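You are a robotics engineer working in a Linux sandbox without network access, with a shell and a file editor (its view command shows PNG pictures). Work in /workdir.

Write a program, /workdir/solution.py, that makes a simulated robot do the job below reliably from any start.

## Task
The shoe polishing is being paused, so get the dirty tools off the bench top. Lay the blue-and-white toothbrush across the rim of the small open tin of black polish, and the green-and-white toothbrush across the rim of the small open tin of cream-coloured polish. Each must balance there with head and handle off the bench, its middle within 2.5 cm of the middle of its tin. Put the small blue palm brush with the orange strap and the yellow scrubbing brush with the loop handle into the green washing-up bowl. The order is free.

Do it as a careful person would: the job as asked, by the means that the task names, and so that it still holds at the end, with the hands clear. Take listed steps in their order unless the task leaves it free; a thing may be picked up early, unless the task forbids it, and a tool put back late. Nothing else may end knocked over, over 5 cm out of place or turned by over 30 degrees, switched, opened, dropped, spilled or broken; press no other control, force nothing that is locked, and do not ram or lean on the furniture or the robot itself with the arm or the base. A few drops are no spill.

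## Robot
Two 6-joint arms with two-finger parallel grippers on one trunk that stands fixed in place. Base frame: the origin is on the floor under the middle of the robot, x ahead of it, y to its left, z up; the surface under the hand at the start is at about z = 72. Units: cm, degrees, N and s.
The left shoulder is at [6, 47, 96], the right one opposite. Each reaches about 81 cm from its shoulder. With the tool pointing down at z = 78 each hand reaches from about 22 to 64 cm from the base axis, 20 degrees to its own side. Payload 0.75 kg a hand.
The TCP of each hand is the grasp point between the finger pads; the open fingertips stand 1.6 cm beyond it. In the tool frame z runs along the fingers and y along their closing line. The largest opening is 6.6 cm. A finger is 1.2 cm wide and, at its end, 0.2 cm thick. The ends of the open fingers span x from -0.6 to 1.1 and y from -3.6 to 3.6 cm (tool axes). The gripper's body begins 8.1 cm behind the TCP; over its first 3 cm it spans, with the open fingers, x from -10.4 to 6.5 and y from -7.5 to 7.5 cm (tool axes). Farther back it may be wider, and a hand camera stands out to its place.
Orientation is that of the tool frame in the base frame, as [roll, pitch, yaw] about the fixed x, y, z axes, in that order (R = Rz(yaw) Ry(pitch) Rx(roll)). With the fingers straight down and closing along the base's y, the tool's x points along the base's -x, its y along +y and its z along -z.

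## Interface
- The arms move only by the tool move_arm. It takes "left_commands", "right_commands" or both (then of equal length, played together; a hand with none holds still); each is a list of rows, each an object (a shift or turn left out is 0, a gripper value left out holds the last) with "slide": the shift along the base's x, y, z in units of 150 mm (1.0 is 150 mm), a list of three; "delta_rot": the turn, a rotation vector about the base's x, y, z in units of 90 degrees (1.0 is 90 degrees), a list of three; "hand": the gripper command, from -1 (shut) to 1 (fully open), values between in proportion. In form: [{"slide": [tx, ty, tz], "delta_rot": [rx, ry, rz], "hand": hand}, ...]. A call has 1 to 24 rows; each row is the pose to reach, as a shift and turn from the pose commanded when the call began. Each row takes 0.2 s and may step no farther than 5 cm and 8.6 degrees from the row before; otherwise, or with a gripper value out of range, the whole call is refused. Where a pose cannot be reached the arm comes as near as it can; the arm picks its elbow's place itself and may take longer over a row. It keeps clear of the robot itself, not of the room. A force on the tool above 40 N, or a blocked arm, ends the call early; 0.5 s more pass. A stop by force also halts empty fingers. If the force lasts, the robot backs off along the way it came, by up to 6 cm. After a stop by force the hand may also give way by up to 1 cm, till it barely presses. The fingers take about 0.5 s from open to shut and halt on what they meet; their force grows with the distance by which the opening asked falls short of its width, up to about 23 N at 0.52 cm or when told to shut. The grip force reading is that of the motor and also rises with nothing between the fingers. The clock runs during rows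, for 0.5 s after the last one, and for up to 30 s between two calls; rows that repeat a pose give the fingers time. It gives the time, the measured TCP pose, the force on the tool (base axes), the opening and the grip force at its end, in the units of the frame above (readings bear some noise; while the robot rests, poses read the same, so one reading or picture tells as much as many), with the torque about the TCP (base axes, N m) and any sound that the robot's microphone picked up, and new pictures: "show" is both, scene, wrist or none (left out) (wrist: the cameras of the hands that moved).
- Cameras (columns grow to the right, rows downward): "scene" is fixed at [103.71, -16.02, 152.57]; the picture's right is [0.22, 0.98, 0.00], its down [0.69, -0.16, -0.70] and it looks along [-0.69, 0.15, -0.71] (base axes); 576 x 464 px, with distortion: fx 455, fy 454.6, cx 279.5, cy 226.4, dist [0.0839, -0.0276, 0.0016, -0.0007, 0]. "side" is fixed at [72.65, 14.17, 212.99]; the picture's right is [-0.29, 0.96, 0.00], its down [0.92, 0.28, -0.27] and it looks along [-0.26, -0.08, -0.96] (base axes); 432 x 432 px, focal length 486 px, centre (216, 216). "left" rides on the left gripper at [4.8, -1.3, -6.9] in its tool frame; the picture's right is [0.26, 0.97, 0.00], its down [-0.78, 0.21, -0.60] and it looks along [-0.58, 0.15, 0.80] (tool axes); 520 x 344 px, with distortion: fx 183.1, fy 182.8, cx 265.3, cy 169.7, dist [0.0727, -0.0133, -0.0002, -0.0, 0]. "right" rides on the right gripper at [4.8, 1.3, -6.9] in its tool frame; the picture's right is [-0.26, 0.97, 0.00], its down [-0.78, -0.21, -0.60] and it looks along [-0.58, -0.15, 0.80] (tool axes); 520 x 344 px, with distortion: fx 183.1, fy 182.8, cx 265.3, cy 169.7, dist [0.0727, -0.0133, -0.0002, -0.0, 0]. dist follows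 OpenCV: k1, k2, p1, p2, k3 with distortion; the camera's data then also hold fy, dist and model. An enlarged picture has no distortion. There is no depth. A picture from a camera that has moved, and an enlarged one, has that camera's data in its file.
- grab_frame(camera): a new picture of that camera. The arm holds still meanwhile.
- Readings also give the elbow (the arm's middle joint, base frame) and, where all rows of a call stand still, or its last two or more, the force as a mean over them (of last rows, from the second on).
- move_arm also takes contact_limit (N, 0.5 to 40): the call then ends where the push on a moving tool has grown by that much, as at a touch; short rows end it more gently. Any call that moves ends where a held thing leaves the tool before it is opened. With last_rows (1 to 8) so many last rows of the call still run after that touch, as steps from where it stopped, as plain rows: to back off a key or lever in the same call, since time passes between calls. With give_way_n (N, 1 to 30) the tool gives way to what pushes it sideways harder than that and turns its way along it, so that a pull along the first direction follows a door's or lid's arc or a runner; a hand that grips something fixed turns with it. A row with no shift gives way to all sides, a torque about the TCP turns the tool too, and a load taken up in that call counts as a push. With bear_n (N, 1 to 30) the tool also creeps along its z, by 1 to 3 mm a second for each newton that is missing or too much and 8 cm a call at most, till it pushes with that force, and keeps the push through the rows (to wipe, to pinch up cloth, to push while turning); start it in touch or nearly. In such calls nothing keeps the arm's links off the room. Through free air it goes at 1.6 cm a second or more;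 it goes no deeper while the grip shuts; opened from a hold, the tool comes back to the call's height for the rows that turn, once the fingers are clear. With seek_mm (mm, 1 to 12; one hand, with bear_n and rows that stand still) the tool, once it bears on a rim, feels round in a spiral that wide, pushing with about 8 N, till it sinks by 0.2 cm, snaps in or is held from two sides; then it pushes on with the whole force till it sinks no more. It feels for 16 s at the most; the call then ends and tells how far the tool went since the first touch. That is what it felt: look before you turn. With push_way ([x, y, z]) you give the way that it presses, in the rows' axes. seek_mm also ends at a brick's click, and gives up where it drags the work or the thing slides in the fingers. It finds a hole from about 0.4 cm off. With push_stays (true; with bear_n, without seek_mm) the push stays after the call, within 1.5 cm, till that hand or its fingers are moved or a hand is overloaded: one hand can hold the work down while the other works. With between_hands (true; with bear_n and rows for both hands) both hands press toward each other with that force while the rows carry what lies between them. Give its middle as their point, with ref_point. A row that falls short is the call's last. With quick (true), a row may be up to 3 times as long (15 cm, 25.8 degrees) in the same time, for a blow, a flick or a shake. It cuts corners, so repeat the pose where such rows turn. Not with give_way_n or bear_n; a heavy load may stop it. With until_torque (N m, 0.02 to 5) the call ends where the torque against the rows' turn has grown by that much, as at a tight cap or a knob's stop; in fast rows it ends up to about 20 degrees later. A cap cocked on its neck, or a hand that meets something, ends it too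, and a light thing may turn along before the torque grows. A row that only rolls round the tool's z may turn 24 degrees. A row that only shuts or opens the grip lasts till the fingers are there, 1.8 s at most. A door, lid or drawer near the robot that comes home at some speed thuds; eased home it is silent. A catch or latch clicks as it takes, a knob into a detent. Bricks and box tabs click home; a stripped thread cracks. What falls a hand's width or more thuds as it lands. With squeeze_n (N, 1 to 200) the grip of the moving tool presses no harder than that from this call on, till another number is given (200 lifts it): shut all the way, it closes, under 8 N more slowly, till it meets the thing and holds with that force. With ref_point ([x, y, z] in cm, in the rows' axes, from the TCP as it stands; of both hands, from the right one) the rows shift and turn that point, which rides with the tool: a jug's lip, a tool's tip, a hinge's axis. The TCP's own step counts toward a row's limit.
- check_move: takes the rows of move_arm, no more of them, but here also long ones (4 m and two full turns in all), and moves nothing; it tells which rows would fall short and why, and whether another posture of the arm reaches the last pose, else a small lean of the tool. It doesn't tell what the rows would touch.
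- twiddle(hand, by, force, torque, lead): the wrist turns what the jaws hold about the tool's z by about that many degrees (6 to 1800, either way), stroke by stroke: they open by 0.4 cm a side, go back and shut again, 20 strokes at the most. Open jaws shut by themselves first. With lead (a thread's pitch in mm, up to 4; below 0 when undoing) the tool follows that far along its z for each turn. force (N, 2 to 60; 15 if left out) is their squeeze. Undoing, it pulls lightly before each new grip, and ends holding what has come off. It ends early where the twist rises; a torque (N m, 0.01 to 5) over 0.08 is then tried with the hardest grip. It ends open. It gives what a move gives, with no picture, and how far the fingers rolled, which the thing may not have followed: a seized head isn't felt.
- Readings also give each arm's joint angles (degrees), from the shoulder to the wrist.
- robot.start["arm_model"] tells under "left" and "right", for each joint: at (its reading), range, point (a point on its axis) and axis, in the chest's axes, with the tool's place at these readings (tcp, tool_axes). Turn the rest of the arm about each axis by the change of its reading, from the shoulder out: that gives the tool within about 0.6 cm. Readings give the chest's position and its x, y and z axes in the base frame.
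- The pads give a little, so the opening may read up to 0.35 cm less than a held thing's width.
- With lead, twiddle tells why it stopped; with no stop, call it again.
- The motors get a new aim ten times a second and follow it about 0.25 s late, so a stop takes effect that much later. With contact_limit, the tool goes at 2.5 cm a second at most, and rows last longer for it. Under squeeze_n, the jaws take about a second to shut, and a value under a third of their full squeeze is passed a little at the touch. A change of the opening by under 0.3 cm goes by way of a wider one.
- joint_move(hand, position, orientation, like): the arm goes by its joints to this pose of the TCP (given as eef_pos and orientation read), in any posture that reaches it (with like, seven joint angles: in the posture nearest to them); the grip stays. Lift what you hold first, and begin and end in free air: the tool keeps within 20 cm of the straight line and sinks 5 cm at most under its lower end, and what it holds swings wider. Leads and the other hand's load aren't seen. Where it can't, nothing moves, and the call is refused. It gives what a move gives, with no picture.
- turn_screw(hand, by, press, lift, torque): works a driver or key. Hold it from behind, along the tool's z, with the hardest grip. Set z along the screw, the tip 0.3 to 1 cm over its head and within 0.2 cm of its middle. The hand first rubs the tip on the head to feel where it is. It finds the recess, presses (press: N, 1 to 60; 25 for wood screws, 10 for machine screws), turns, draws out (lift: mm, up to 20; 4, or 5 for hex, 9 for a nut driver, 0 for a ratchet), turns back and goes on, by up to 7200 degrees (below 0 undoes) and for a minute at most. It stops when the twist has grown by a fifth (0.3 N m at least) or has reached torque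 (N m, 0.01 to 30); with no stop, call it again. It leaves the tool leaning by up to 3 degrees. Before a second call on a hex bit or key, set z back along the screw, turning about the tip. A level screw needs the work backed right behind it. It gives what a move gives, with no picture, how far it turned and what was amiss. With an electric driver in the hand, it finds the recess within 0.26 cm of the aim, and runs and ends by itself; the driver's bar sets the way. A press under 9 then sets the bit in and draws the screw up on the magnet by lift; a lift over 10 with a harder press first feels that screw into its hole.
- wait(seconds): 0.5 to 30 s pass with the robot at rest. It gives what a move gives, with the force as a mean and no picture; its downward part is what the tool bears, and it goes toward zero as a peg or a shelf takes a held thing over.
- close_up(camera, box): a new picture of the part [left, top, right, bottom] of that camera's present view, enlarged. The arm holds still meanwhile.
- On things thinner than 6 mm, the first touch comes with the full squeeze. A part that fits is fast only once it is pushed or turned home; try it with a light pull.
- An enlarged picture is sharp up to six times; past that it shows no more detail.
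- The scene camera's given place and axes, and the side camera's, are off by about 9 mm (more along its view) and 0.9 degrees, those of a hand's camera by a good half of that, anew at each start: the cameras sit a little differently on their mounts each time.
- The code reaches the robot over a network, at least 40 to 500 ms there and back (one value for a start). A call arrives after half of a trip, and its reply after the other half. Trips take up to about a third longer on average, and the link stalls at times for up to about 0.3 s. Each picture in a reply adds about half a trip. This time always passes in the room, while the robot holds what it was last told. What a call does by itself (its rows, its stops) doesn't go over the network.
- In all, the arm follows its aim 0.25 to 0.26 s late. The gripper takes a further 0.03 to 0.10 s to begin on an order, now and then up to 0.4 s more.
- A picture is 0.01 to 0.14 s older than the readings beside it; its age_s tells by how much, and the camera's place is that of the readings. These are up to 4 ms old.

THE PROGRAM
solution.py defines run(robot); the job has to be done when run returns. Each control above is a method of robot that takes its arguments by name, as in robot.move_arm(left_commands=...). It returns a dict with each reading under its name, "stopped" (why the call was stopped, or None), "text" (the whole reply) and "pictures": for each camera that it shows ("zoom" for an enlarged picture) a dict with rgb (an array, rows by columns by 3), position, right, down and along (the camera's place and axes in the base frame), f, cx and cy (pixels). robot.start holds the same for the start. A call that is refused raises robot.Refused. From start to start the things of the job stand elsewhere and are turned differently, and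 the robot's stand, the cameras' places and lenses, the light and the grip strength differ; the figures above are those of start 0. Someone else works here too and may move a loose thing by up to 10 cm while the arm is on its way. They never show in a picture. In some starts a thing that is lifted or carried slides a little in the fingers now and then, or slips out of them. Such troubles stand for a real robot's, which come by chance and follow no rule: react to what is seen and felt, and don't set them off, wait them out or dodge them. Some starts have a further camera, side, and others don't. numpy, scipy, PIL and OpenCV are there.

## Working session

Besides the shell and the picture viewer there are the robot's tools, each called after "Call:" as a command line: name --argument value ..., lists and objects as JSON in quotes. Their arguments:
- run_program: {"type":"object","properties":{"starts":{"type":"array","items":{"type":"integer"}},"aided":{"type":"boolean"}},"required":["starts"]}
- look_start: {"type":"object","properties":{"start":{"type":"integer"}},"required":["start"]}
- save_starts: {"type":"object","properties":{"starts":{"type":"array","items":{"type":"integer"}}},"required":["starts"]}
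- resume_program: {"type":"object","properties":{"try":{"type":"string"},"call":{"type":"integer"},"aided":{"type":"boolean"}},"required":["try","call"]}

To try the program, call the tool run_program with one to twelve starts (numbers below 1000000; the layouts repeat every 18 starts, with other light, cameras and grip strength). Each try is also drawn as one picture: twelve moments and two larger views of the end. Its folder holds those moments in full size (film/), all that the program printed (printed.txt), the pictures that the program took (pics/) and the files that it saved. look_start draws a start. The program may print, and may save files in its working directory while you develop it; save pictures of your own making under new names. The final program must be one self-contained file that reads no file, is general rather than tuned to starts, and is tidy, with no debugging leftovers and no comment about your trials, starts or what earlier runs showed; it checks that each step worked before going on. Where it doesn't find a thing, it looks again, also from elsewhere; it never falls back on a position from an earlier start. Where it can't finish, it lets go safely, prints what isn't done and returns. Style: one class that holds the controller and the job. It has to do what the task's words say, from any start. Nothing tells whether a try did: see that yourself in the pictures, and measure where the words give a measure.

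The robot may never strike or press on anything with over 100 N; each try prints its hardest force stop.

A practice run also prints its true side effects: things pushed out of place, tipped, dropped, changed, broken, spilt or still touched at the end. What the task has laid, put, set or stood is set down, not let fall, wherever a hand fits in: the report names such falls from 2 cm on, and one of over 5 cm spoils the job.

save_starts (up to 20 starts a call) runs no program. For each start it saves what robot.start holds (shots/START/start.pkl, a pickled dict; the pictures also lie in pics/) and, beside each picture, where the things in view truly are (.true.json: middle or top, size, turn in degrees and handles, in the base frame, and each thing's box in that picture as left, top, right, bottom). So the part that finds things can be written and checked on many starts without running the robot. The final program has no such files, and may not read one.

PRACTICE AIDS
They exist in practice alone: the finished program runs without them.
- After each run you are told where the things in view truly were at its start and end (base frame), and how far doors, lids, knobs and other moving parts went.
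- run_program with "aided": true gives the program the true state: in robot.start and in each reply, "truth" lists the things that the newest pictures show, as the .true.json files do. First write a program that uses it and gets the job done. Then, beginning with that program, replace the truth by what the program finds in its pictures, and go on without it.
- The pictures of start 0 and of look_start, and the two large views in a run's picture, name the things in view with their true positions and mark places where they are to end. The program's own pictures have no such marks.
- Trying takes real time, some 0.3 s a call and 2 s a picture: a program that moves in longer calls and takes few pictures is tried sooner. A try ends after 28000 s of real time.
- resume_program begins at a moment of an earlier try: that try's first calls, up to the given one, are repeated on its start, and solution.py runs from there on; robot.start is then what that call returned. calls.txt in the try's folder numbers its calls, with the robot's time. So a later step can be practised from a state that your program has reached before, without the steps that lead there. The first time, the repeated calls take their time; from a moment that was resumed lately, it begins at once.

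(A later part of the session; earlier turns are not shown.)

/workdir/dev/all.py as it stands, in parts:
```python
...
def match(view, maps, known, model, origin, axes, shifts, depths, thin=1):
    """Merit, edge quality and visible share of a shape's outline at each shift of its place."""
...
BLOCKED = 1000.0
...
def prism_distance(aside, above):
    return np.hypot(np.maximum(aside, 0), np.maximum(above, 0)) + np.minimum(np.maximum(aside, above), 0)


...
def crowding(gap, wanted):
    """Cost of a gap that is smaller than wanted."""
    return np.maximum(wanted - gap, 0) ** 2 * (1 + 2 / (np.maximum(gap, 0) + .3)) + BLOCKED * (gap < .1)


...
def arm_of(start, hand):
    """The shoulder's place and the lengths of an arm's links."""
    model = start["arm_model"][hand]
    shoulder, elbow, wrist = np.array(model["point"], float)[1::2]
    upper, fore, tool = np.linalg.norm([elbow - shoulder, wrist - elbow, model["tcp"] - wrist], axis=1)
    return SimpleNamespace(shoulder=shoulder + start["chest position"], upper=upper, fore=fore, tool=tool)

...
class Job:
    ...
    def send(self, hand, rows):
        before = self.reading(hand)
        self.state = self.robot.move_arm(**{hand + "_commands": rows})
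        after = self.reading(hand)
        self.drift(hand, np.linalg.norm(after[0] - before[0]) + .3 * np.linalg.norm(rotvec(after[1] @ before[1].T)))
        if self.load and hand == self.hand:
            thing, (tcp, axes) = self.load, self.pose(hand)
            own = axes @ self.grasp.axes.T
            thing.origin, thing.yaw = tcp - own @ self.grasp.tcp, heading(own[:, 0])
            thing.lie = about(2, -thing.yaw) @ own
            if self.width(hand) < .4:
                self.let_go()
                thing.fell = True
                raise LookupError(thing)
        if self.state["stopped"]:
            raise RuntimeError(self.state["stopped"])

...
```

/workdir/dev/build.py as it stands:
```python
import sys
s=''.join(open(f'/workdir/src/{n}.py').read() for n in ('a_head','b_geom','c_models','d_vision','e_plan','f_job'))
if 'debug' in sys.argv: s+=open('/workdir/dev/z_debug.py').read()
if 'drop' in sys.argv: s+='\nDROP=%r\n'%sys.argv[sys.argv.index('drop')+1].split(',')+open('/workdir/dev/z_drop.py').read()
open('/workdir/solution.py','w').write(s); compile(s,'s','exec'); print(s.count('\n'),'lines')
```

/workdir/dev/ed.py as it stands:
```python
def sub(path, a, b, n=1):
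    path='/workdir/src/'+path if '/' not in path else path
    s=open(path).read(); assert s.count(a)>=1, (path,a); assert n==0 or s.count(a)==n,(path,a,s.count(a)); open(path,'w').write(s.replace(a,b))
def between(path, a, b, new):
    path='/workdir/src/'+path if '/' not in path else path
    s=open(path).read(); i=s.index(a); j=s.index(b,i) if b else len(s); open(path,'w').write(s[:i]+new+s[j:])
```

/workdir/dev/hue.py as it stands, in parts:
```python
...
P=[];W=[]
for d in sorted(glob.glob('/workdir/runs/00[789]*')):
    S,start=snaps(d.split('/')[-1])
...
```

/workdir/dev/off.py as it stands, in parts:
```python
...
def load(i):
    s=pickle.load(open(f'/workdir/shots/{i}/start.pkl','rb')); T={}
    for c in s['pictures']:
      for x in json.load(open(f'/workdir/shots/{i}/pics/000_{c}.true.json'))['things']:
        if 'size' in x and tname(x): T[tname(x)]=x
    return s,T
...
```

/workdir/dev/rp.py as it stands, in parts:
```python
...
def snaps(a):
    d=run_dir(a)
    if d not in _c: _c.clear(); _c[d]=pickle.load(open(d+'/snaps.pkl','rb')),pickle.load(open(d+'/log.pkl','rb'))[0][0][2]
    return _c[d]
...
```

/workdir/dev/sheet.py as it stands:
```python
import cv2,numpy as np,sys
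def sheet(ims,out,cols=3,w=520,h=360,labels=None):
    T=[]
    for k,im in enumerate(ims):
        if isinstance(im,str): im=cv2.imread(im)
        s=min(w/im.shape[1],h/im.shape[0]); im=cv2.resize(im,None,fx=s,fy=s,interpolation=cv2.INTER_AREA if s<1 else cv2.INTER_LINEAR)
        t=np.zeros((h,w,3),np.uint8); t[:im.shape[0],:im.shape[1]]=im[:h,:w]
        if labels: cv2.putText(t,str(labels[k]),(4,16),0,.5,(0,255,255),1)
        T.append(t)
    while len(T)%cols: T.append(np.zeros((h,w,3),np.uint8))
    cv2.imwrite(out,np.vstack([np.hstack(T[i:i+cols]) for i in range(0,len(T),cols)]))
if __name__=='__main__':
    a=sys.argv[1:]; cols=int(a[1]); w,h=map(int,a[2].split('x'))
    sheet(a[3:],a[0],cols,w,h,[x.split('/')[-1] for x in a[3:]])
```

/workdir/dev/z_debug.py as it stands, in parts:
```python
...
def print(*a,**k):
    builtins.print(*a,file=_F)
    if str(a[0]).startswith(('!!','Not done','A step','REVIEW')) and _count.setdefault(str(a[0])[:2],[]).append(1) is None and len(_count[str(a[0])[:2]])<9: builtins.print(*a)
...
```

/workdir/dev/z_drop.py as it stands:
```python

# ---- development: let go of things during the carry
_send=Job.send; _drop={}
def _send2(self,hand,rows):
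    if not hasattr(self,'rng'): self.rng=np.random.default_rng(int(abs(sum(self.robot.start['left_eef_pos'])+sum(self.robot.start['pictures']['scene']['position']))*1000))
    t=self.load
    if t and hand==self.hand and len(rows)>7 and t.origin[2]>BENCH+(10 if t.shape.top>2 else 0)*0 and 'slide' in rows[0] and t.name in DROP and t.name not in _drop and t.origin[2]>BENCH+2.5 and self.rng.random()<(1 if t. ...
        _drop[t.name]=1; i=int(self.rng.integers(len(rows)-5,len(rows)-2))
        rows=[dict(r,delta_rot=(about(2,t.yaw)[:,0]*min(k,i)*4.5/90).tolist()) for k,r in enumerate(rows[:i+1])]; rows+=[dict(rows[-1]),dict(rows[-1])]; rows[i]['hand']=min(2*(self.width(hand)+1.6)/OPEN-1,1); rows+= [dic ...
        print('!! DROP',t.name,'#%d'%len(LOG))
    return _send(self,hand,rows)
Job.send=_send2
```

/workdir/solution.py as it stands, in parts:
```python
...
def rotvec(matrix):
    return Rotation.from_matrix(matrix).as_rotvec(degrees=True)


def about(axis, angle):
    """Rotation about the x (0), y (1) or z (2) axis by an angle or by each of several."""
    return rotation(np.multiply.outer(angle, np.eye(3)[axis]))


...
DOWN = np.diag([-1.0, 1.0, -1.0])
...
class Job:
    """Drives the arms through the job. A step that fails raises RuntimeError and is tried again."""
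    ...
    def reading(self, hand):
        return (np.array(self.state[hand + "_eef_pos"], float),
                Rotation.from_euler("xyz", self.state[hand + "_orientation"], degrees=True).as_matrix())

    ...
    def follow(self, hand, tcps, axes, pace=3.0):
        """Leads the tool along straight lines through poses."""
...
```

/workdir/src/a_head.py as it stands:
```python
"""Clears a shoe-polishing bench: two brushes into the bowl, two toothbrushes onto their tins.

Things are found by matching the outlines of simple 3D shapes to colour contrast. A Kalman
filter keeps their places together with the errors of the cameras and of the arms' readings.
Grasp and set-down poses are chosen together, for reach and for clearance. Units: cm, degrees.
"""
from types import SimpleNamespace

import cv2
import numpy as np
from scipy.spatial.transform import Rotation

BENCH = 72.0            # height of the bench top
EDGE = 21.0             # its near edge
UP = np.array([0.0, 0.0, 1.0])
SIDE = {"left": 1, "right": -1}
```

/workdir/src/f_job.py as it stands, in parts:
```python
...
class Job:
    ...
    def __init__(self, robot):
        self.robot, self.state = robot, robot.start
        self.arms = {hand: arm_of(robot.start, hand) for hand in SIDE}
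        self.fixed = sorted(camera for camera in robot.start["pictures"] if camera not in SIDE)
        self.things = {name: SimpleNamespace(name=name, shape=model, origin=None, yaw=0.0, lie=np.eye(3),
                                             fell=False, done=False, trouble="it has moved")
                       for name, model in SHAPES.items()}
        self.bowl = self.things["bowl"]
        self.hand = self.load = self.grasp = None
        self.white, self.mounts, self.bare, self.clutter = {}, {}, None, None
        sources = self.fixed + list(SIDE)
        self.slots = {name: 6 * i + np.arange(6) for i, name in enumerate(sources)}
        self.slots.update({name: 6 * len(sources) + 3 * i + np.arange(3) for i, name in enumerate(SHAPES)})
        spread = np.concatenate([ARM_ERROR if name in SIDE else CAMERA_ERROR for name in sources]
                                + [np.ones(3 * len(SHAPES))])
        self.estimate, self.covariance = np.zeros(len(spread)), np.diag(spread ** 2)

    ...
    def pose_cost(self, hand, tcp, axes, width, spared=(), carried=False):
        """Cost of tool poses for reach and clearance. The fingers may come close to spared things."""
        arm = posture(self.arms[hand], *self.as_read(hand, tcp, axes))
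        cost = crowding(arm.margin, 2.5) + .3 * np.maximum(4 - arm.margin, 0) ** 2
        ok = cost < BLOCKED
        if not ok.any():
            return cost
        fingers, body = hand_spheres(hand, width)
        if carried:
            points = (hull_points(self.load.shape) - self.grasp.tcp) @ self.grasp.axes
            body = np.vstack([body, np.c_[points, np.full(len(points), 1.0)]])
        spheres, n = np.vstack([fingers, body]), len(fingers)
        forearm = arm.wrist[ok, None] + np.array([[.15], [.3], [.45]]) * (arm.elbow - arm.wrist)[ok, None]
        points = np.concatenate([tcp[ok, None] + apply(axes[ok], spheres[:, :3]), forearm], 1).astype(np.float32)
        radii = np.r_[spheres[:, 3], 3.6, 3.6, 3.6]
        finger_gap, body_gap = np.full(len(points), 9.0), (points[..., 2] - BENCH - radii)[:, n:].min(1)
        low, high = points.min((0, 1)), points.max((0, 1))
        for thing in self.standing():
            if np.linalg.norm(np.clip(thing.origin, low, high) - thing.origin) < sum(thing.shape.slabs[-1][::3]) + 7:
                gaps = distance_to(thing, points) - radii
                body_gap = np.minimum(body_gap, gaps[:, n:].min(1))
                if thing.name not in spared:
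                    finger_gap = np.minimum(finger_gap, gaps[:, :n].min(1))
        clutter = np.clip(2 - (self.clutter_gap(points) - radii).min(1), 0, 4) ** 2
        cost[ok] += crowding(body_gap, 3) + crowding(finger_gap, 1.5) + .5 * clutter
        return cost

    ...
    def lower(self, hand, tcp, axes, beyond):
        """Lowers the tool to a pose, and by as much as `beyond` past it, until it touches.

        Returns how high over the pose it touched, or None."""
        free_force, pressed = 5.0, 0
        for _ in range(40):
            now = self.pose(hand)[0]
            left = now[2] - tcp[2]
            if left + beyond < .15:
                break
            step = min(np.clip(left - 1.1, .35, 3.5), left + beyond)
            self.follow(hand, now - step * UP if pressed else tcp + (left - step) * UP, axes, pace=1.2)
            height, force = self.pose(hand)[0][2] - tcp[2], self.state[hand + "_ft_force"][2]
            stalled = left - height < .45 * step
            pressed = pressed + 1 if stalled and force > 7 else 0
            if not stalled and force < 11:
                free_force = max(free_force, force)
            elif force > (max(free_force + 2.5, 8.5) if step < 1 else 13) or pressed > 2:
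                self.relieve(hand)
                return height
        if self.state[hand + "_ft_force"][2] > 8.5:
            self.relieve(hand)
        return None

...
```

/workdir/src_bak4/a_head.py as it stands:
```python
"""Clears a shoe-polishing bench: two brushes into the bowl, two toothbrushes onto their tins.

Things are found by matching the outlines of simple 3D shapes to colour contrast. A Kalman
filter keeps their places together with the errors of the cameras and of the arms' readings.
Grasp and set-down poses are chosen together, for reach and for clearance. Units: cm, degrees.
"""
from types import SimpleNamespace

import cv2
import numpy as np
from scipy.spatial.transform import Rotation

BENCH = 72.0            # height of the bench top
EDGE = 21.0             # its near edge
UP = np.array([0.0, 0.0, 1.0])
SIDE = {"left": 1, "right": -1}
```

```bash
cd /workdir; sed -n 11,85p runs/014_start34/dbg.txt | cut -c1-170; grep -n -E "PLAN|touch|picked" runs/014_start34/dbg.txt | cut -c1-150
```

```text
PLAN palm brush left bowl cost 12.2 take 10.1 [-0.07  0.    2.18] [-0.64  0.   -0.77] [39.8  8.1 72.5] 222
      #5 t19.4 l n2 d[0 0 0] ->[33.07, 44.91, 106.1] F[7.6, -1.6, 3.5] w6.58 
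      #6 t22.9 l n14 d[-10.72 -20.54 -21.02] ->[22.21, 24.89, 85.68] F[0.5, 7.7, 3.1] w6.58 
  #7 NOT SEEN left palm brush (14,)
!! #7 pick lost palm brush
      #8 t27.1 l n14 d[ 4.49  1.21 16.38] ->[26.39, 25.72, 101.73] F[-10.6, 8.8, -6.0] w6.58 
      #9 t28.2 l n2 d[0 0 0] ->[26.42, 25.71, 101.74] F[-9.1, 9.1, -6.1] w6.58 
  #10 seen left palm brush [27.2  24.49 72.  ] 14 q0.89 v1.00 c1.00  err [ 0.36 -0.06] -1 tilt 0 z [72.0, 74.9] [ 0.4  -2.79 -0.6   0.11  0.06 -0.06]
PLAN palm brush left bowl cost 11.6 take 10.1 [ 0.38 -0.02  2.31] [-0.41  0.16 -0.9 ] [39.79  7.93 72.5 ] 237
      #11 t31.4 l n2 d[0 0 0] ->[26.48, 25.68, 101.8] F[-7.1, 8.1, -3.8] w6.58 
      #12 t36.5 l n22 d[ -2.94  -0.17 -15.32] ->[23.8, 25.59, 86.89] F[2.9, -3.0, 6.9] w6.58 
  #13 seen left palm brush [28.4 25.3 72. ] 13 q0.90 v1.00 c1.00  err [0.85 0.31] 0 tilt 0 z [72.0, 74.9] [ 0.73 -3.   -1.13  0.2  -0.15 -0.05]
      #14 t38.7 l n6 d[ 4.19 -0.48 -8.52] ->[27.19, 25.46, 78.9] F[-7.1, 8.4, 5.3] w6.58 
  #15 seen left palm brush [28.58 24.82 72.  ] 190 q0.88 v1.00 c1.00  err [1.04 0.27] 0 tilt 0 z [72.0, 74.9] [ 1.18 -3.43 -1.14  0.12 -0.15 -0.05]
      #16 t40.5 l n3 d[ 1.04 -0.45  0.  ] ->[28.33, 24.86, 78.98] F[-5.2, 3.0, 4.9] w6.58 
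      #17 t41.4 l n5 d[-0.1   0.15 -3.5 ] ->[28.37, 24.82, 78.88] F[-3.6, 3.9, 6.4] w6.58 
      #18 t42.3 l n5 d[-0.14  0.18 -3.42] ->[28.37, 24.81, 78.86] F[-2.9, 3.6, 6.1] w6.58 
      #19 t43.2 l n5 d[-0.14  0.19 -3.4 ] ->[28.38, 24.8, 78.85] F[-2.4, 2.7, 5.3] w6.58 
      #20 t44.1 l n5 d[-0.15  0.2  -3.39] ->[28.38, 24.79, 78.85] F[-2.9, 1.9, 5.9] w6.58 
      #21 t45.1 l n5 d[-0.15  0.21 -3.39] ->[28.39, 24.78, 78.85] F[-2.7, 2.9, 5.6] w6.58 
      #22 t46.0 l n5 d[-0.16  0.22 -3.39] ->[28.39, 24.78, 78.85] F[-2.0, 3.2, 5.4] w6.58 
      #23 t46.9 l n5 d[-0.16  0.22 -3.39] ->[28.39, 24.77, 78.85] F[-2.6, 1.8, 5.0] w6.58 
      #24 t47.8 l n5 d[-0.16  0.23 -3.39] ->[28.39, 24.79, 78.82] F[-1.7, 2.8, 5.0] w6.58 
      #25 t48.7 l n5 d[-0.16  0.21 -3.36] ->[28.4, 24.79, 78.82] F[-1.9, 1.9, 4.1] w6.58 
      #26 t49.6 l n5 d[-0.17  0.21 -3.36] ->[28.4, 24.79, 78.82] F[-2.0, 2.3, 5.6] w6.58 
      #27 t50.5 l n5 d[-0.17  0.21 -3.36] ->[28.4, 24.78, 78.81] F[-1.7, 1.4, 3.9] w6.58 
      #28 t51.6 l n5 d[-0.17  0.22 -3.35] ->[28.4, 24.78, 78.81] F[-2.1, 2.8, 3.4] w6.58 
      #29 t52.5 l n5 d[-0.17  0.22 -3.35] ->[28.4, 24.77, 78.81] F[-1.9, 2.1, 4.9] w6.58 
      #30 t53.4 l n5 d[-0.17  0.23 -3.35] ->[28.4, 24.77, 78.8] F[-1.7, 1.0, 4.2] w6.58 
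      #31 t54.3 l n5 d[-0.17  0.23 -3.34] ->[28.4, 24.77, 78.8] F[-1.8, 1.5, 3.7] w6.58 
      #32 t55.2 l n5 d[-0.17  0.23 -3.34] ->[28.4, 24.77, 78.8] F[-1.9, 1.4, 4.4] w6.58 
      #33 t56.2 l n5 d[-0.17  0.23 -3.34] ->[28.4, 24.77, 78.79] F[-1.0, 1.0, 3.7] w6.58 
      #34 t57.1 l n5 d[-0.17  0.23 -3.33] ->[28.4, 24.76, 78.79] F[-1.3, 1.5, 4.0] w6.58 
      #35 t58.0 l n5 d[-0.17  0.24 -3.33] ->[28.4, 24.76, 78.79] F[-1.9, 1.7, 4.2] w6.58 
      #36 t58.9 l n5 d[-0.17  0.24 -3.33] ->[28.4, 24.76, 78.78] F[-1.2, 1.7, 4.0] w6.58 
      #37 t59.8 l n5 d[-0.17  0.24 -3.32] ->[28.4, 24.76, 78.78] F[-1.8, 1.9, 4.0] w6.58 
      #38 t60.7 l n5 d[-0.17  0.24 -3.32] ->[28.4, 24.76, 78.78] F[-1.0, 1.5, 4.2] w6.58 
      #39 t61.6 l n5 d[-0.17  0.24 -3.32] ->[28.4, 24.76, 78.77] F[-1.3, 1.2, 3.6] w6.58 
      #40 t62.6 l n5 d[-0.17  0.24 -3.31] ->[28.4, 24.76, 78.77] F[-1.6, 1.3, 3.8] w6.58 
      #41 t63.5 l n5 d[-0.17  0.24 -3.31] ->[28.4, 24.76, 78.77] F[-1.7, 1.7, 3.5] w6.58 
      #42 t64.5 l n5 d[-0.17  0.24 -3.31] ->[28.41, 24.76, 78.77] F[-1.7, 1.4, 4.5] w6.58 
      #43 t65.4 l n5 d[-0.18  0.24 -3.31] ->[28.41, 24.76, 78.77] F[-1.3, 1.0, 2.5] w6.58 
      #44 t66.3 l n5 d[-0.18  0.24 -3.31] ->[28.41, 24.76, 78.76] F[-0.8, 1.2, 3.4] w6.58 
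      #45 t67.3 l n5 d[-0.18  0.24 -3.3 ] ->[28.41, 24.76, 78.76] F[-1.3, 1.2, 2.5] w6.58 
      #46 t68.2 l n5 d[-0.18  0.24 -3.3 ] ->[28.41, 24.76, 78.76] F[-1.1, 1.3, 2.5] w6.58 
      #47 t69.2 l n5 d[-0.18  0.24 -3.3 ] ->[28.4, 24.76, 78.75] F[-1.4, 1.3, 2.7] w6.58 
      #48 t70.1 l n5 d[-0.17  0.24 -3.29] ->[28.4, 24.76, 78.75] F[-1.2, 0.7, 2.7] w6.58 
      #49 t71.0 l n5 d[-0.17  0.24 -3.29] ->[28.4, 24.76, 78.75] F[-1.3, 1.1, 2.1] w6.58 
      #50 t72.0 l n5 d[-0.17  0.24 -3.29] ->[28.4, 24.76, 78.75] F[-0.6, 1.1, 2.3] w6.58 
      #51 t72.9 l n5 d[-0.17  0.24 -3.29] ->[28.4, 24.76, 78.74] F[-0.7, 0.7, 2.1] w6.58 
      #52 t73.8 l n5 d[-0.17  0.24 -3.28] ->[28.4, 24.76, 78.74] F[-2.5, 1.6, 1.7] w6.58 
      #53 t74.9 l n5 d[-0.17  0.24 -3.28] ->[28.4, 24.76, 78.74] F[-0.8, 1.2, 2.7] w6.58 
      #54 t75.8 l n5 d[-0.17  0.24 -3.28] ->[28.4, 24.76, 78.73] F[-0.3, 1.0, 2.9] w6.58 
      #55 t76.8 l n5 d[-0.17  0.24 -3.27] ->[28.4, 24.77, 78.73] F[-0.7, 1.1, 2.5] w6.58 
      #56 t77.7 l n5 d[-0.17  0.23 -3.27] ->[28.4, 24.77, 78.73] F[-0.2, 1.4, 2.1] w6.58 
  #56 touch None
      #57 t79.4 l n2 d[0 0 0] ->[28.36, 24.83, 78.69] F[-1.2, 5.7, 1.4] w0.00 
!! #57 pick  the fingers missed the palm brush
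      #58 t81.5 l n2 d[0 0 0] ->[28.36, 24.83, 78.68] F[1.1, 0.2, -1.0] w2.40 
      #59 t83.3 l n5 d[ 0. -0.  4.] ->[28.02, 25.21, 82.05] F[-0.5, 0.7, -9.6] w2.40 
PLAN palm brush left bowl cost 9.9 take 8.3 [ 0.38 -0.02  2.31] [-0.41  0.16 -0.9 ] [40.26  8.11 72.5 ] 237
      #60 t86.1 l n2 d[0 0 0] ->[28.08, 25.19, 82.11] F[-0.3, 0.9, -0.7] w6.60 
      #61 t87.9 l n5 d[-3.68  0.57  4.34] ->[24.82, 25.2, 87.02] F[7.2, -9.8, -5.1] w6.60 
  #62 seen left palm brush [28.54 25.14 72.  ] 188 q0.89 v1.00 c1.00  err [1.06 0.26] -0 tilt 0 z [72.0, 74.9] [ 0.9  -3.91 -1.18  0.15 -0.15 -0.05]
      #63 t90.0 l n6 d[ 3.41 -0.17 -8.66] ->[27.85, 25.44, 78.78] F[-7.8, 6.6, 6.3] w6.60 
  #64 seen left palm brush [28.74 24.82 72.  ] 186 q0.89 v1.00 c0.99  err [1.15 0.26] -1 tilt 0 z [72.0, 74.9] [ 1.04 -3.99 -0.95  0.09 -0.17 -0.04]
      #65 t91.9 l n3 d[ 0.51 -0.45  0.  ] ->[28.38, 24.91, 78.75] F[-7.7, 7.9, 4.5] w6.60 
      #66 t92.9 l n5 d[-0.02  0.08 -3.3 ] ->[28.4, 24.84, 78.7] F[-5.8, 4.0, 6.1] w6.60 
      #67 t93.8 l n5 d[-0.04  0.15 -3.25] ->[28.41, 24.85, 78.67] F[-5.4, 3.9, 6.2] w6.60 
      #68 t94.7 l n5 d[-0.05  0.14 -3.22] ->[28.42, 24.84, 78.67] F[-3.9, 4.1, 5.7] w6.60 
      #69 t95.6 l n5 d[-0.06  0.15 -3.22] ->[28.43, 24.82, 78.67] F[-4.7, 3.2, 5.7] w6.60 
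      #70 t96.5 l n5 d[-0.07  0.17 -3.22] ->[28.44, 24.81, 78.68] F[-4.2, 3.1, 5.0] w6.60 
      #71 t97.5 l n5 d[-0.08  0.18 -3.23] ->[28.45, 24.8, 78.68] F[-4.7, 3.4, 4.5] w6.60 
      #72 t98.4 l n5 d[-0.09  0.19 -3.23] ->[28.46, 24.78, 78.65] F[-3.5, 3.0, 4.4] w6.60 
      #73 t99.3 l n5 d[-0.1   0.21 -3.2 ] ->[28.47, 24.77, 78.65] F[-3.8, 3.6, 5.4] w6.60 
11:PLAN palm brush left bowl cost 12.2 take 10.1 [-0.07  0.    2.18] [-0.64  0.   -0.77] [39.8  8.1 72.5] 222
19:PLAN palm brush left bowl cost 11.6 take 10.1 [ 0.38 -0.02  2.31] [-0.41  0.16 -0.9 ] [39.79  7.93 72.5 ] 237
66:  #56 touch None
71:PLAN palm brush left bowl cost 9.9 take 8.3 [ 0.38 -0.02  2.31] [-0.41  0.16 -0.9 ] [40.26  8.11 72.5 ] 237
118:  #105 touch None
124:PLAN palm brush left bowl cost 9.8 take 8.1 [ 0.38 -0.02  2.31] [-0.41  0.16 -0.9 ] [40.33  8.11 72.5 ] 237
172:  #156 touch None
178:PLAN palm brush left bowl cost 10.2 take 8.5 [ 0.38 -0.02  2.31] [-0.41  0.16 -0.9 ] [40.39  8.12 72.5 ] 237
225:  #206 touch None
231:PLAN palm brush left bowl cost 10.6 take 8.9 [ 0.38 -0.02  2.31] [-0.41  0.16 -0.9 ] [40.4   8.14 72.5 ] 237
278:  #256 touch None
284:PLAN palm brush left bowl cost 10.1 take 8.4 [ 0.38 -0.02  2.31] [-0.41  0.16 -0.9 ] [40.39  8.14 72.5 ] 237
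331:  #306 touch None
337:PLAN palm brush left bowl cost 10.5 take 8.8 [ 0.38 -0.02  2.31] [-0.41  0.16 -0.9 ] [40.4   8.15 72.5 ] 237
384:  #356 touch None
388:PLAN scrubbing brush right bowl cost 3.6 take 2.3 [-0.85 -0.06  7.15] [-0.14 -0.17 -0.98] [32.84 -1.96 72.5 ] 267
403:  #371 touch None
407:  picked, width 2.28
433:  #396 touch -0.24989849255506158
439:PLAN blue toothbrush left black tin cost 0.0 take 0.0 [-1.9  0.   1.6] [ 0.  0. -1.] [53.45 28.92 74.  ] 260
458:  #418 touch -0.01636593318461621
461:  picked, width 1.29
477:  #432 touch -0.020656161230661496
483:PLAN green toothbrush right cream tin cost 0.1 take 0.0 [-1.9  0.   1.6] [ 0.  0. -1.] [ 52.93 -29.62  74.  ] 250
499:  #451 touch -0.01721275752846907
502:  picked, width 1.24
521:  #468 touch -0.12274143206064991
543:PLAN palm brush left bowl cost 19.9 take 12.2 [-0.33 -0.04  2.37] [ 0.14  0.17 -0.98] [38.85  8.27 72.5 ] 387
558:  #493 touch None
562:  picked, width 4.86
583:  #513 touch -0.08459605666730852
```

```bash
cd /workdir/dev; export OMP_NUM_THREADS=1; python3 - <<'E'
from off import *
L,N=pickle.load(open('/workdir/runs/014_start34/log.pkl','rb'))
for k in (16,17,30): print(L[k][2]['text'][:1300]); print()
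m=L[0][2]['arm_model']['left']; print({k:np.round(v,1).tolist() for k,v in m.items()})
import collections,glob,re
c=collections.Counter()
for d in sorted(glob.glob('/workdir/runs/00[789]*')+glob.glob('/workdir/runs/01*')):
    L,N=pickle.load(open(d+'/log.pkl','rb'))
    for n,kw,r in L:
        if n=='move_arm':
            for l in r['text'].splitlines():
                if not re.match(r'(left|right)_|t:|chest',l): c[d.split('/')[-1] if 'short' in l or 'reach' in l else '',re.sub(r'-?[\d.]+','#',l)[:200]]+=1
for k,v in c.most_common(30): print(v,k)
E
```

```text
t: 40.5
left_eef_pos: [28.33, 24.86, 78.98]
left_orientation: [172.0, -21.5, 14.4]
left_ft_force: [-5.2, 3.0, 4.9]
left_mean force: [-6.55, 6.24, 4.76]
left_ft_torque: [0.24, -0.04, 0.21]
left_gripper_width: 6.58
left_gripper_force: 0.0
left_joint angles: [55.5, 12.1, 0.0, 140.8, -56.8, 20.5, -59.0]
left_elbow: [12.55, 36.83, 124.19]
right_eef_pos: [32.98, -45.01, 106.18]
right_orientation: [-179.5, -0.8, 179.8]
right_ft_force: [-0.8, -1.3, -4.8]
right_mean force: [2.88, 0.35, -0.9]
right_ft_torque: [0.08, -0.33, 0.03]
right_gripper_width: 6.6
right_gripper_force: 0.1
right_joint angles: [4.5, -16.2, 0.0, 106.8, -0.4, 90.3, 4.7]
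right_elbow: [3.28, -47.3, 126.65]
left joints allow a turn about the tool's z of: [110.0, -230.0]
chest position: [0.0, 0.0, 96.01]
chest axes: [[1.0, 0.0, 0.0], [0.0, 1.0, 0.0], [0.0, 0.0, 1.0]]

t: 41.4
left_eef_pos: [28.37, 24.82, 78.88]
left_orientation: [171.9, -21.6, 14.6]
left_ft_force: [-3.6, 3.9, 6.4]
left_ft_torque: [0.26, -0.08, 0.17]
left_gripper_width: 6.58
left_gripper_force: 0.0
left_joint angles: [55.5, 12.4, 0.0, 140.8, -57.7, 20.4, -57.8]
left_elbow: [12.8, 36.98, 123.99]
left hand out of reach, approached as far as the arm can: row 1 (row 1: the arm would meet the robot's body; short by 1.1 cm and 0.0 degrees)
right_eef_pos: [32.98, -45.01, 106.19]
right_orientation: [-179.5, -0.8, 179.8]
right_ft_force: [-0.9, -1.2, -4.3]
right_ft_torque: [0.1, -0.3, 0.03]
right_gripper_width: 6.6
right_gripper_force: 0.0
right_joint angles: [4.5, -16.2, 0.0, 106.8, -0.5, 90.3, 4.7]
right_elbow: [3.28, -47.3, 126.65]
left joints allow a turn about the tool's z of: [10.0, -230.0]
chest position: [0.0, 0.0, 96.01]
chest axes: [[1.0, 0.0, 0.0], [0.0, 1.0, 0.0], [0.0, 0.0, 1.0]]

t: 53.4
left_eef_pos: [28.4, 24.77, 78.8]
left_orientation: [171.8, -21.5, 14.5]
left_ft_force: [-1.7, 1.0, 4.2]
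left_ft_torque: [0.13, -0.02, 0.14]
left_gripper_width: 6.58
left_gripper_force: 0.0
left_joint angles: [55.5, 12.6, 0.0, 140.6, -57.9, 20.2, -57.7]
left_elbow: [13.18, 36.84, 124.2]
left hand out of reach, approached as far as the arm can: row 1 (row 1: the arm would meet the robot's body; short by 1.1 cm and 0.0 degrees)
right_eef_pos: [32.98, -45.0, 106.26]
right_orientation: [-179.4, -0.7, 179.8]
right_ft_force: [-0.1, -0.2, -1.6]
right_ft_torque: [0.04, -0.17, -0.02]
right_gripper_width: 6.6
right_gripper_force: 0.0
right_joint angles: [4.6, -16.2, 0.0, 106.7, -0.5, 90.4, 4.7]
right_elbow: [3.18, -47.35, 126.76]
left joints allow a turn about the tool's z of: [10.0, -230.0]
chest position: [0.0, 0.0, 96.01]
chest axes: [[1.0, 0.0, 0.0], [0.0, 1.0, 0.0], [0.0, 0.0, 1.0]]
Traceback (most recent call last):
  File "<stdin>", line 4, in <module>
numpy._core._exceptions._UFuncOutputCastingError: Cannot cast ufunc 'multiply' output from dtype('float64') to dtype('bool') with casting rule 'same_kind'
```

```bash
cd /workdir/dev; export OMP_NUM_THREADS=1; python3 - <<'E'
from off import *
import collections,glob,re
c=collections.Counter()
for d in sorted(glob.glob('/workdir/runs/00[789]*')+glob.glob('/workdir/runs/01*')):
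    L,N=pickle.load(open(d+'/log.pkl','rb')); k0=0
    for k,(n,kw,r) in enumerate(L):
        if n=='move_arm':
            for l in r['text'].splitlines():
                if not re.match(r'(left|right)_|t:|chest',l):
                    if 'reach' in l:
                        k0+=1
                        if k0<4: print(d.split('/')[-1],k,r[l.split()[0]+'_eef_pos'],r[l.split()[0]+'_orientation'],l[52:200])
                    else: c[re.sub(r'-?[\d.]+','#',l)[:200]]+=1
for k,v in c.most_common(12): print(v,k)
m=L[0][2]['arm_model']['left']; print(m); print([k for k in L[5][2]])
E
grep -rl check_move /workdir/runs/*/calls.txt | head -3; ls /workdir/runs | head -12; ls /workdir/dev
```

```text
008_start17 121 [58.37, -18.7, 101.18] [-177.8, -13.7, -8.6] m can: row 14 (row 14: the arm is stretched; short by 1.6 cm and 6.0 degrees)
008_start17 122 [58.32, -18.61, 100.65] [-178.4, -13.3, -7.7] m can: row 1 (row 1: the arm is stretched; short by 1.8 cm and 7.0 degrees)
011_start7 232 [63.58, -41.3, 97.69] [-170.9, -25.4, -96.6] m can: row 15 (row 15: the arm is stretched; short by 1.5 cm and 5.0 degrees)
011_start7 233 [64.13, -40.99, 97.69] [-169.6, -27.7, -95.0] m can: row 1 (row 1: the arm is stretched; short by 1.0 cm and 3.0 degrees)
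014_start34 14 [27.19, 25.46, 78.9] [172.7, -22.0, 13.6]  can: row 4 (row 4: the arm would meet the robot's body; short by 0.9 cm and 0.0 degrees)
014_start34 17 [28.37, 24.82, 78.88] [171.9, -21.6, 14.6]  can: row 1 (row 1: the arm would meet the robot's body; short by 1.1 cm and 0.0 degrees)
014_start34 18 [28.37, 24.81, 78.86] [171.9, -21.6, 14.6]  can: row 1 (row 1: the arm would meet the robot's body; short by 1.1 cm and 0.0 degrees)
4770 right joints allow a turn about the tool's z of: [#, #]
4338 left joints allow a turn about the tool's z of: [#, #]
19 heard: thud
1 heard: thud, thud
{'at': [50.42, 8.57, 0.0, 79.79, -0.11, 92.23, 50.38], 'range': [[-175.0, 175.0], [-104.0, 70.0], [0.0, 0.0], [2.0, 178.0], [-175.0, 175.0], [-105.0, 126.0], [-175.0, 175.0]], 'point': [[6.0, 47.0, -4.81], [6.0, 47.0, 0.0], [6.0, 47.0, 0.0], [12.6, 39.01, 28.78], [25.34, 23.61, 29.35], [31.71, 15.9, 29.63], [31.65, 16.0, 19.16]], 'axis': [[0.0, 0.0, -1.0], [0.7707, 0.6371, 0.0], [0.0, 0.0, 0.0], [0.7707, 0.6371, 0.0], [-0.6369, 0.7704, -0.0285], [0.7707, 0.6372, 0.0019], [0.0051, -0.0092, 0.9999]], 'slides': [False, False, False, False, False, False, False], 'tcp': [31.61, 16.08, 9.66], 'tool_axes': [[-1.0, -0.0002, 0.0043], [-0.0001, 1.0, 0.0092], [-0.0043, 0.0092, -0.9999]]}
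['stopped', 'text', 't', 'left_eef_pos', 'left_orientation', 'left_ft_force', 'left_mean force', 'left_ft_torque', 'left_gripper_width', 'left_gripper_force', 'left_joint angles', 'left_elbow', 'right_eef_pos', 'right_orientation', 'right_ft_force', 'right_mean force', 'right_ft_torque', 'right_gripper_width', 'right_gripper_force', 'right_joint angles', 'right_elbow', "left joints allow a turn about the tool's z of", 'chest position', 'chest axes', 'truth', 'pictures']
002_start0
003_start4
004_start15
004_start2
005_start0
006_start1
006_start2
006_start3
006_start4
007_start10
007_start11
007_start12
a.png
all.py
an.py
b.png
base.py
build.py
c.png
cam.py
col.py
crops.py
ed.py
fin.py
fing.py
gr.py
gr2.py
hue.py
job0.pkl
job1.pkl
job10.pkl
job11.pkl
job12.pkl
job13.pkl
job14.pkl
job15.pkl
job16.pkl
job17.pkl
job2.pkl
job3.pkl
job4.pkl
job5.pkl
job6.pkl
job7.pkl
job8.pkl
job9.pkl
m_scene0.png
m_scene1.png
m_scene2.png
mc.pkl
mc.py
mc2.py
mont.py
mount.pkl
mv.py
o1.txt
o2.txt
off.py
reg.pkl
reg.py
reg2.py
rp.py
sheet.py
t1.py
t10.py
t11.py
t12.py
t13.py
t14.py
t15.py
t16.py
t17.py
t18.py
t19.py
t2.py
t20.py
t3.py
t4.py
t5.py
t6.py
t7.py
t8.py
t9.py
tmp.py
tmpv.py
vw.py
z_debug.py
z_drop.py
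```

```bash
cd /workdir; python3 dev/build.py >/dev/null; cat >> solution.py <<'E'

def run(robot):
    import re
    J=Job(robot); out=[]
    J.follow('left',[36,30,106],DOWN)
    base,baxes=J.reading('left')
    for yaw in (0,90,180):
      for lean in (0,25,45):
        axes=about(1,-lean)@about(2,yaw)@DOWN
        res=[]
        for z in (74,78,84,90,96):
            rows=[]
            for tcp,ax in (([44,27,100],about(2,yaw/2)@DOWN),([44,27,100],about(2,yaw)@DOWN),([46,27,z],axes),([5,27,z],axes)):
                rows.append({'slide':((np.array(tcp)-base)/15).tolist(),'delta_rot':(rotvec(ax@baxes.T)/90).tolist()})
            t=robot.check_move(left_commands=rows)['text']
            out.append((yaw,lean,z,t))
    open('probe.txt','w').write('\n'.join(map(repr,out)))
    print(out[0][3])
E
```

```text
(no output)
```

Call:
run_program --starts '[34]' --aided true

```text
start 34: the program ran to its end; ended at 13 s after 46 calls; force stops 0; side effects: none; picture: runs/015_start34/film.png
truly, at the start (base frame, cm): toothbrush middle [38.2, 37.9, 72.8], turned -90.0 degrees; tin of black polish middle [52.3, 29.6, 73.0], turned 1.0 degrees; toothbrush middle [41.8, -44.4, 72.8], turned -90.0 degrees; tin of clear polish middle [52.8, -29.5, 73.0], turned 128.0 degrees; blue palm brush middle [27.5, 24.6, 73.4], turned 10.0 degrees; washing up bowl middle [35.0, 0.8, 79.5], turned -94.0 degrees; scrubbing brush middle [32.2, -24.0, 76.2], turned -161.0 degrees; shoe cleaner spray trigger middle [55.9, -48.1, 90.0], turned to -0.0 degrees (shut 0.0, open 20.0)
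truly, at the end (base frame, cm): toothbrush middle [38.2, 37.9, 72.8], turned -90.0 degrees; tin of black polish middle [52.3, 29.6, 73.0], turned 1.0 degrees; toothbrush middle [41.8, -44.4, 72.8], turned -90.0 degrees; tin of clear polish middle [52.8, -29.5, 73.0], turned 128.0 degrees; blue palm brush middle [27.5, 24.6, 73.4], turned 10.0 degrees; washing up bowl middle [35.0, 0.8, 79.5], turned -94.0 degrees; scrubbing brush middle [32.2, -24.0, 76.2], turned -161.0 degrees; bamboo lacing stick middle [62.0, 17.5, 72.2], turned 65.0 degrees; shoe cleaner spray trigger middle [55.9, -48.1, 90.0], turned to -0.0 degrees (shut 0.0, open 20.0)
truly, parts that move: shoe cleaner spray trigger turns from 0 (shut) to 20 (open) degrees: -0 at the start, -0 to -0 on the way, -0 at the end
left hand would fall short: row 4 (row 4: the arm would meet the robot's body; short by 19.9 cm and 0.0 degrees; no clear posture reaches the last pose from here)
```

```bash
cd /workdir; python3 - <<'E'
import re
for l in open('runs/015_start34/probe.txt'):
    yaw,lean,z,t=eval(l)
    m=re.findall(r'row (\d): (.*?); short by ([\d.]+) cm and ([\d.]+)',t)
    print(yaw,lean,z,[(a,b[-12:],round(5+float(c),1),d) for a,b,c,d in m])
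E
```

```text
0 0 74 [('4', "robot's body", 24.9, '0.0')]
0 0 78 [('4', "robot's body", 20.9, '0.0')]
0 0 84 [('4', "robot's body", 19.1, '0.0')]
0 0 90 []
0 0 96 []
0 25 74 [('4', "robot's body", 27.7, '0.0')]
0 25 78 [('4', "robot's body", 27.7, '0.0')]
0 25 84 [('4', "robot's body", 18.3, '0.0')]
0 25 90 []
0 25 96 []
0 45 74 [('4', 'he shoulder)', 32.5, '0.0')]
0 45 78 [('4', "robot's body", 28.8, '0.0')]
0 45 84 [('4', "robot's body", 17.5, '0.0')]
0 45 90 []
0 45 96 []
90 0 74 [('4', "robot's body", 25.7, '0.0')]
90 0 78 [('4', "robot's body", 24.2, '0.0')]
90 0 84 [('4', "robot's body", 21.6, '0.0')]
90 0 90 [('4', 'he shoulder)', 8.4, '0.0')]
90 0 96 [('4', 'he shoulder)', 8.4, '0.0')]
90 25 74 [('4', 'he shoulder)', 45.0, '1.0')]
90 25 78 [('4', 'he shoulder)', 40.4, '0.0')]
90 25 84 [('4', 'he shoulder)', 31.4, '0.0')]
90 25 90 [('4', 'he shoulder)', 24.5, '0.0')]
90 25 96 [('4', 'he shoulder)', 20.7, '0.0')]
90 45 74 [('3', 'he shoulder)', 12.6, '14.0')]
90 45 78 [('3', 'he shoulder)', 10.5, '12.0')]
90 45 84 [('3', 'he shoulder)', 7.8, '8.0')]
90 45 90 [('3', 'he shoulder)', 5.8, '4.0')]
90 45 96 [('4', 'he shoulder)', 40.5, '0.0')]
180 0 74 [('2', 'he shoulder)', 5.1, '33.0')]
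180 0 78 [('2', 'he shoulder)', 5.1, '33.0')]
180 0 84 [('2', 'he shoulder)', 5.1, '33.0')]
180 0 90 [('2', 'he shoulder)', 5.1, '33.0')]
180 0 96 [('2', 'he shoulder)', 5.1, '33.0')]
180 25 74 [('2', 'he shoulder)', 5.1, '33.0')]
180 25 78 [('2', 'he shoulder)', 5.1, '33.0')]
180 25 84 [('2', 'he shoulder)', 5.1, '33.0')]
180 25 90 [('2', 'he shoulder)', 5.1, '33.0')]
180 25 96 [('2', 'he shoulder)', 5.1, '33.0')]
180 45 74 [('2', 'he shoulder)', 5.1, '33.0')]
180 45 78 [('2', 'he shoulder)', 5.1, '33.0')]
180 45 84 [('2', 'he shoulder)', 5.1, '33.0')]
180 45 90 [('2', 'he shoulder)', 5.1, '33.0')]
180 45 96 [('2', 'he shoulder)', 5.1, '33.0')]
```

```bash
cd /workdir/dev; export OMP_NUM_THREADS=1; python3 - <<'E'
from ed import *
f='f_job.py'
sub('a_head.py',"""UP = np""","""STAND = 18.3, 83.8      # the robot keeps its hands ahead of this x or above this z
UP = np""")
sub(f,"""        self.white, self.mounts, self.bare, self.clutter = {}, {}, None, None
""","""        self.white, self.mounts, self.bare, self.clutter = {}, {}, None, None
        self.unreached = {hand: [] for hand in SIDE}
""")
sub(f,"""        ok = cost < BLOCKED
        if not ok.any():
            return cost
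""","""        for at, turned in self.unreached[hand]:
            cost += BLOCKED * (np.linalg.norm(tcp - at, axis=1) < 3) * ((axes * turned).sum((1, 2)) > 2.9)
        ok = cost < BLOCKED
        if not ok.any():
            return cost
""")
sub(f,"""        cost[ok] += crowding(body_gap, 3) + crowding(finger_gap, 1.5) + .5 * clutter
""","""        stand_gap = (prism_distance(points[..., 0] - STAND[0], points[..., 2] - STAND[1]) - radii).min(1)
        cost[ok] += crowding(body_gap, 3) + crowding(finger_gap, 1.5) + crowding(stand_gap, 1.5) + .5 * clutter
""")
sub(f,"""            pressed = pressed + 1 if stalled and force > 7 else 0
""","""            if stalled and "out of reach" in self.state["text"]:
                if height < .4:
                    break
                self.unreached[hand].append((tcp, axes))
                raise RuntimeError("the arm doesn't reach down far enough")
            pressed = pressed + 1 if stalled and force > 7 else 0
""")
E
python3 rp.py 014_start34:7 13 15
```

```text
014_start34 7 palm brush none ['[ 0.26 -0.67] -4 q0.39 v0.74 c0.00', '[ 3.04 -0.12] 27 q0.46 v1.00 c0.39', '[ 6.01 -0.63] 81 q0.37 v1.00 c0.00', '[8.48 1.26] -9 q0.43 v1.00 c0.00']
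014_start34 13 palm brush FOUND ['[0.97 0.76] -3 q0.89 v1.00 c1.00', '[0.9 0.7] 3 q0.90 v1.00 c1.00', '[0.79 0.75] 14 q0.79 v1.00 c1.00', '[0.89 1.25] -22 q0.73 v1.00 c0.92']
014_start34 15 palm brush FOUND ['[1.08 0.22] -0 q0.88 v1.00 c1.00', '[1.17 0.4 ] -12 q0.81 v1.00 c0.99', '[ 2.3  -1.09] 61 q0.63 v0.93 c0.43', '[1.15 0.39] 14 q0.75 v1.00 c1.00']
```

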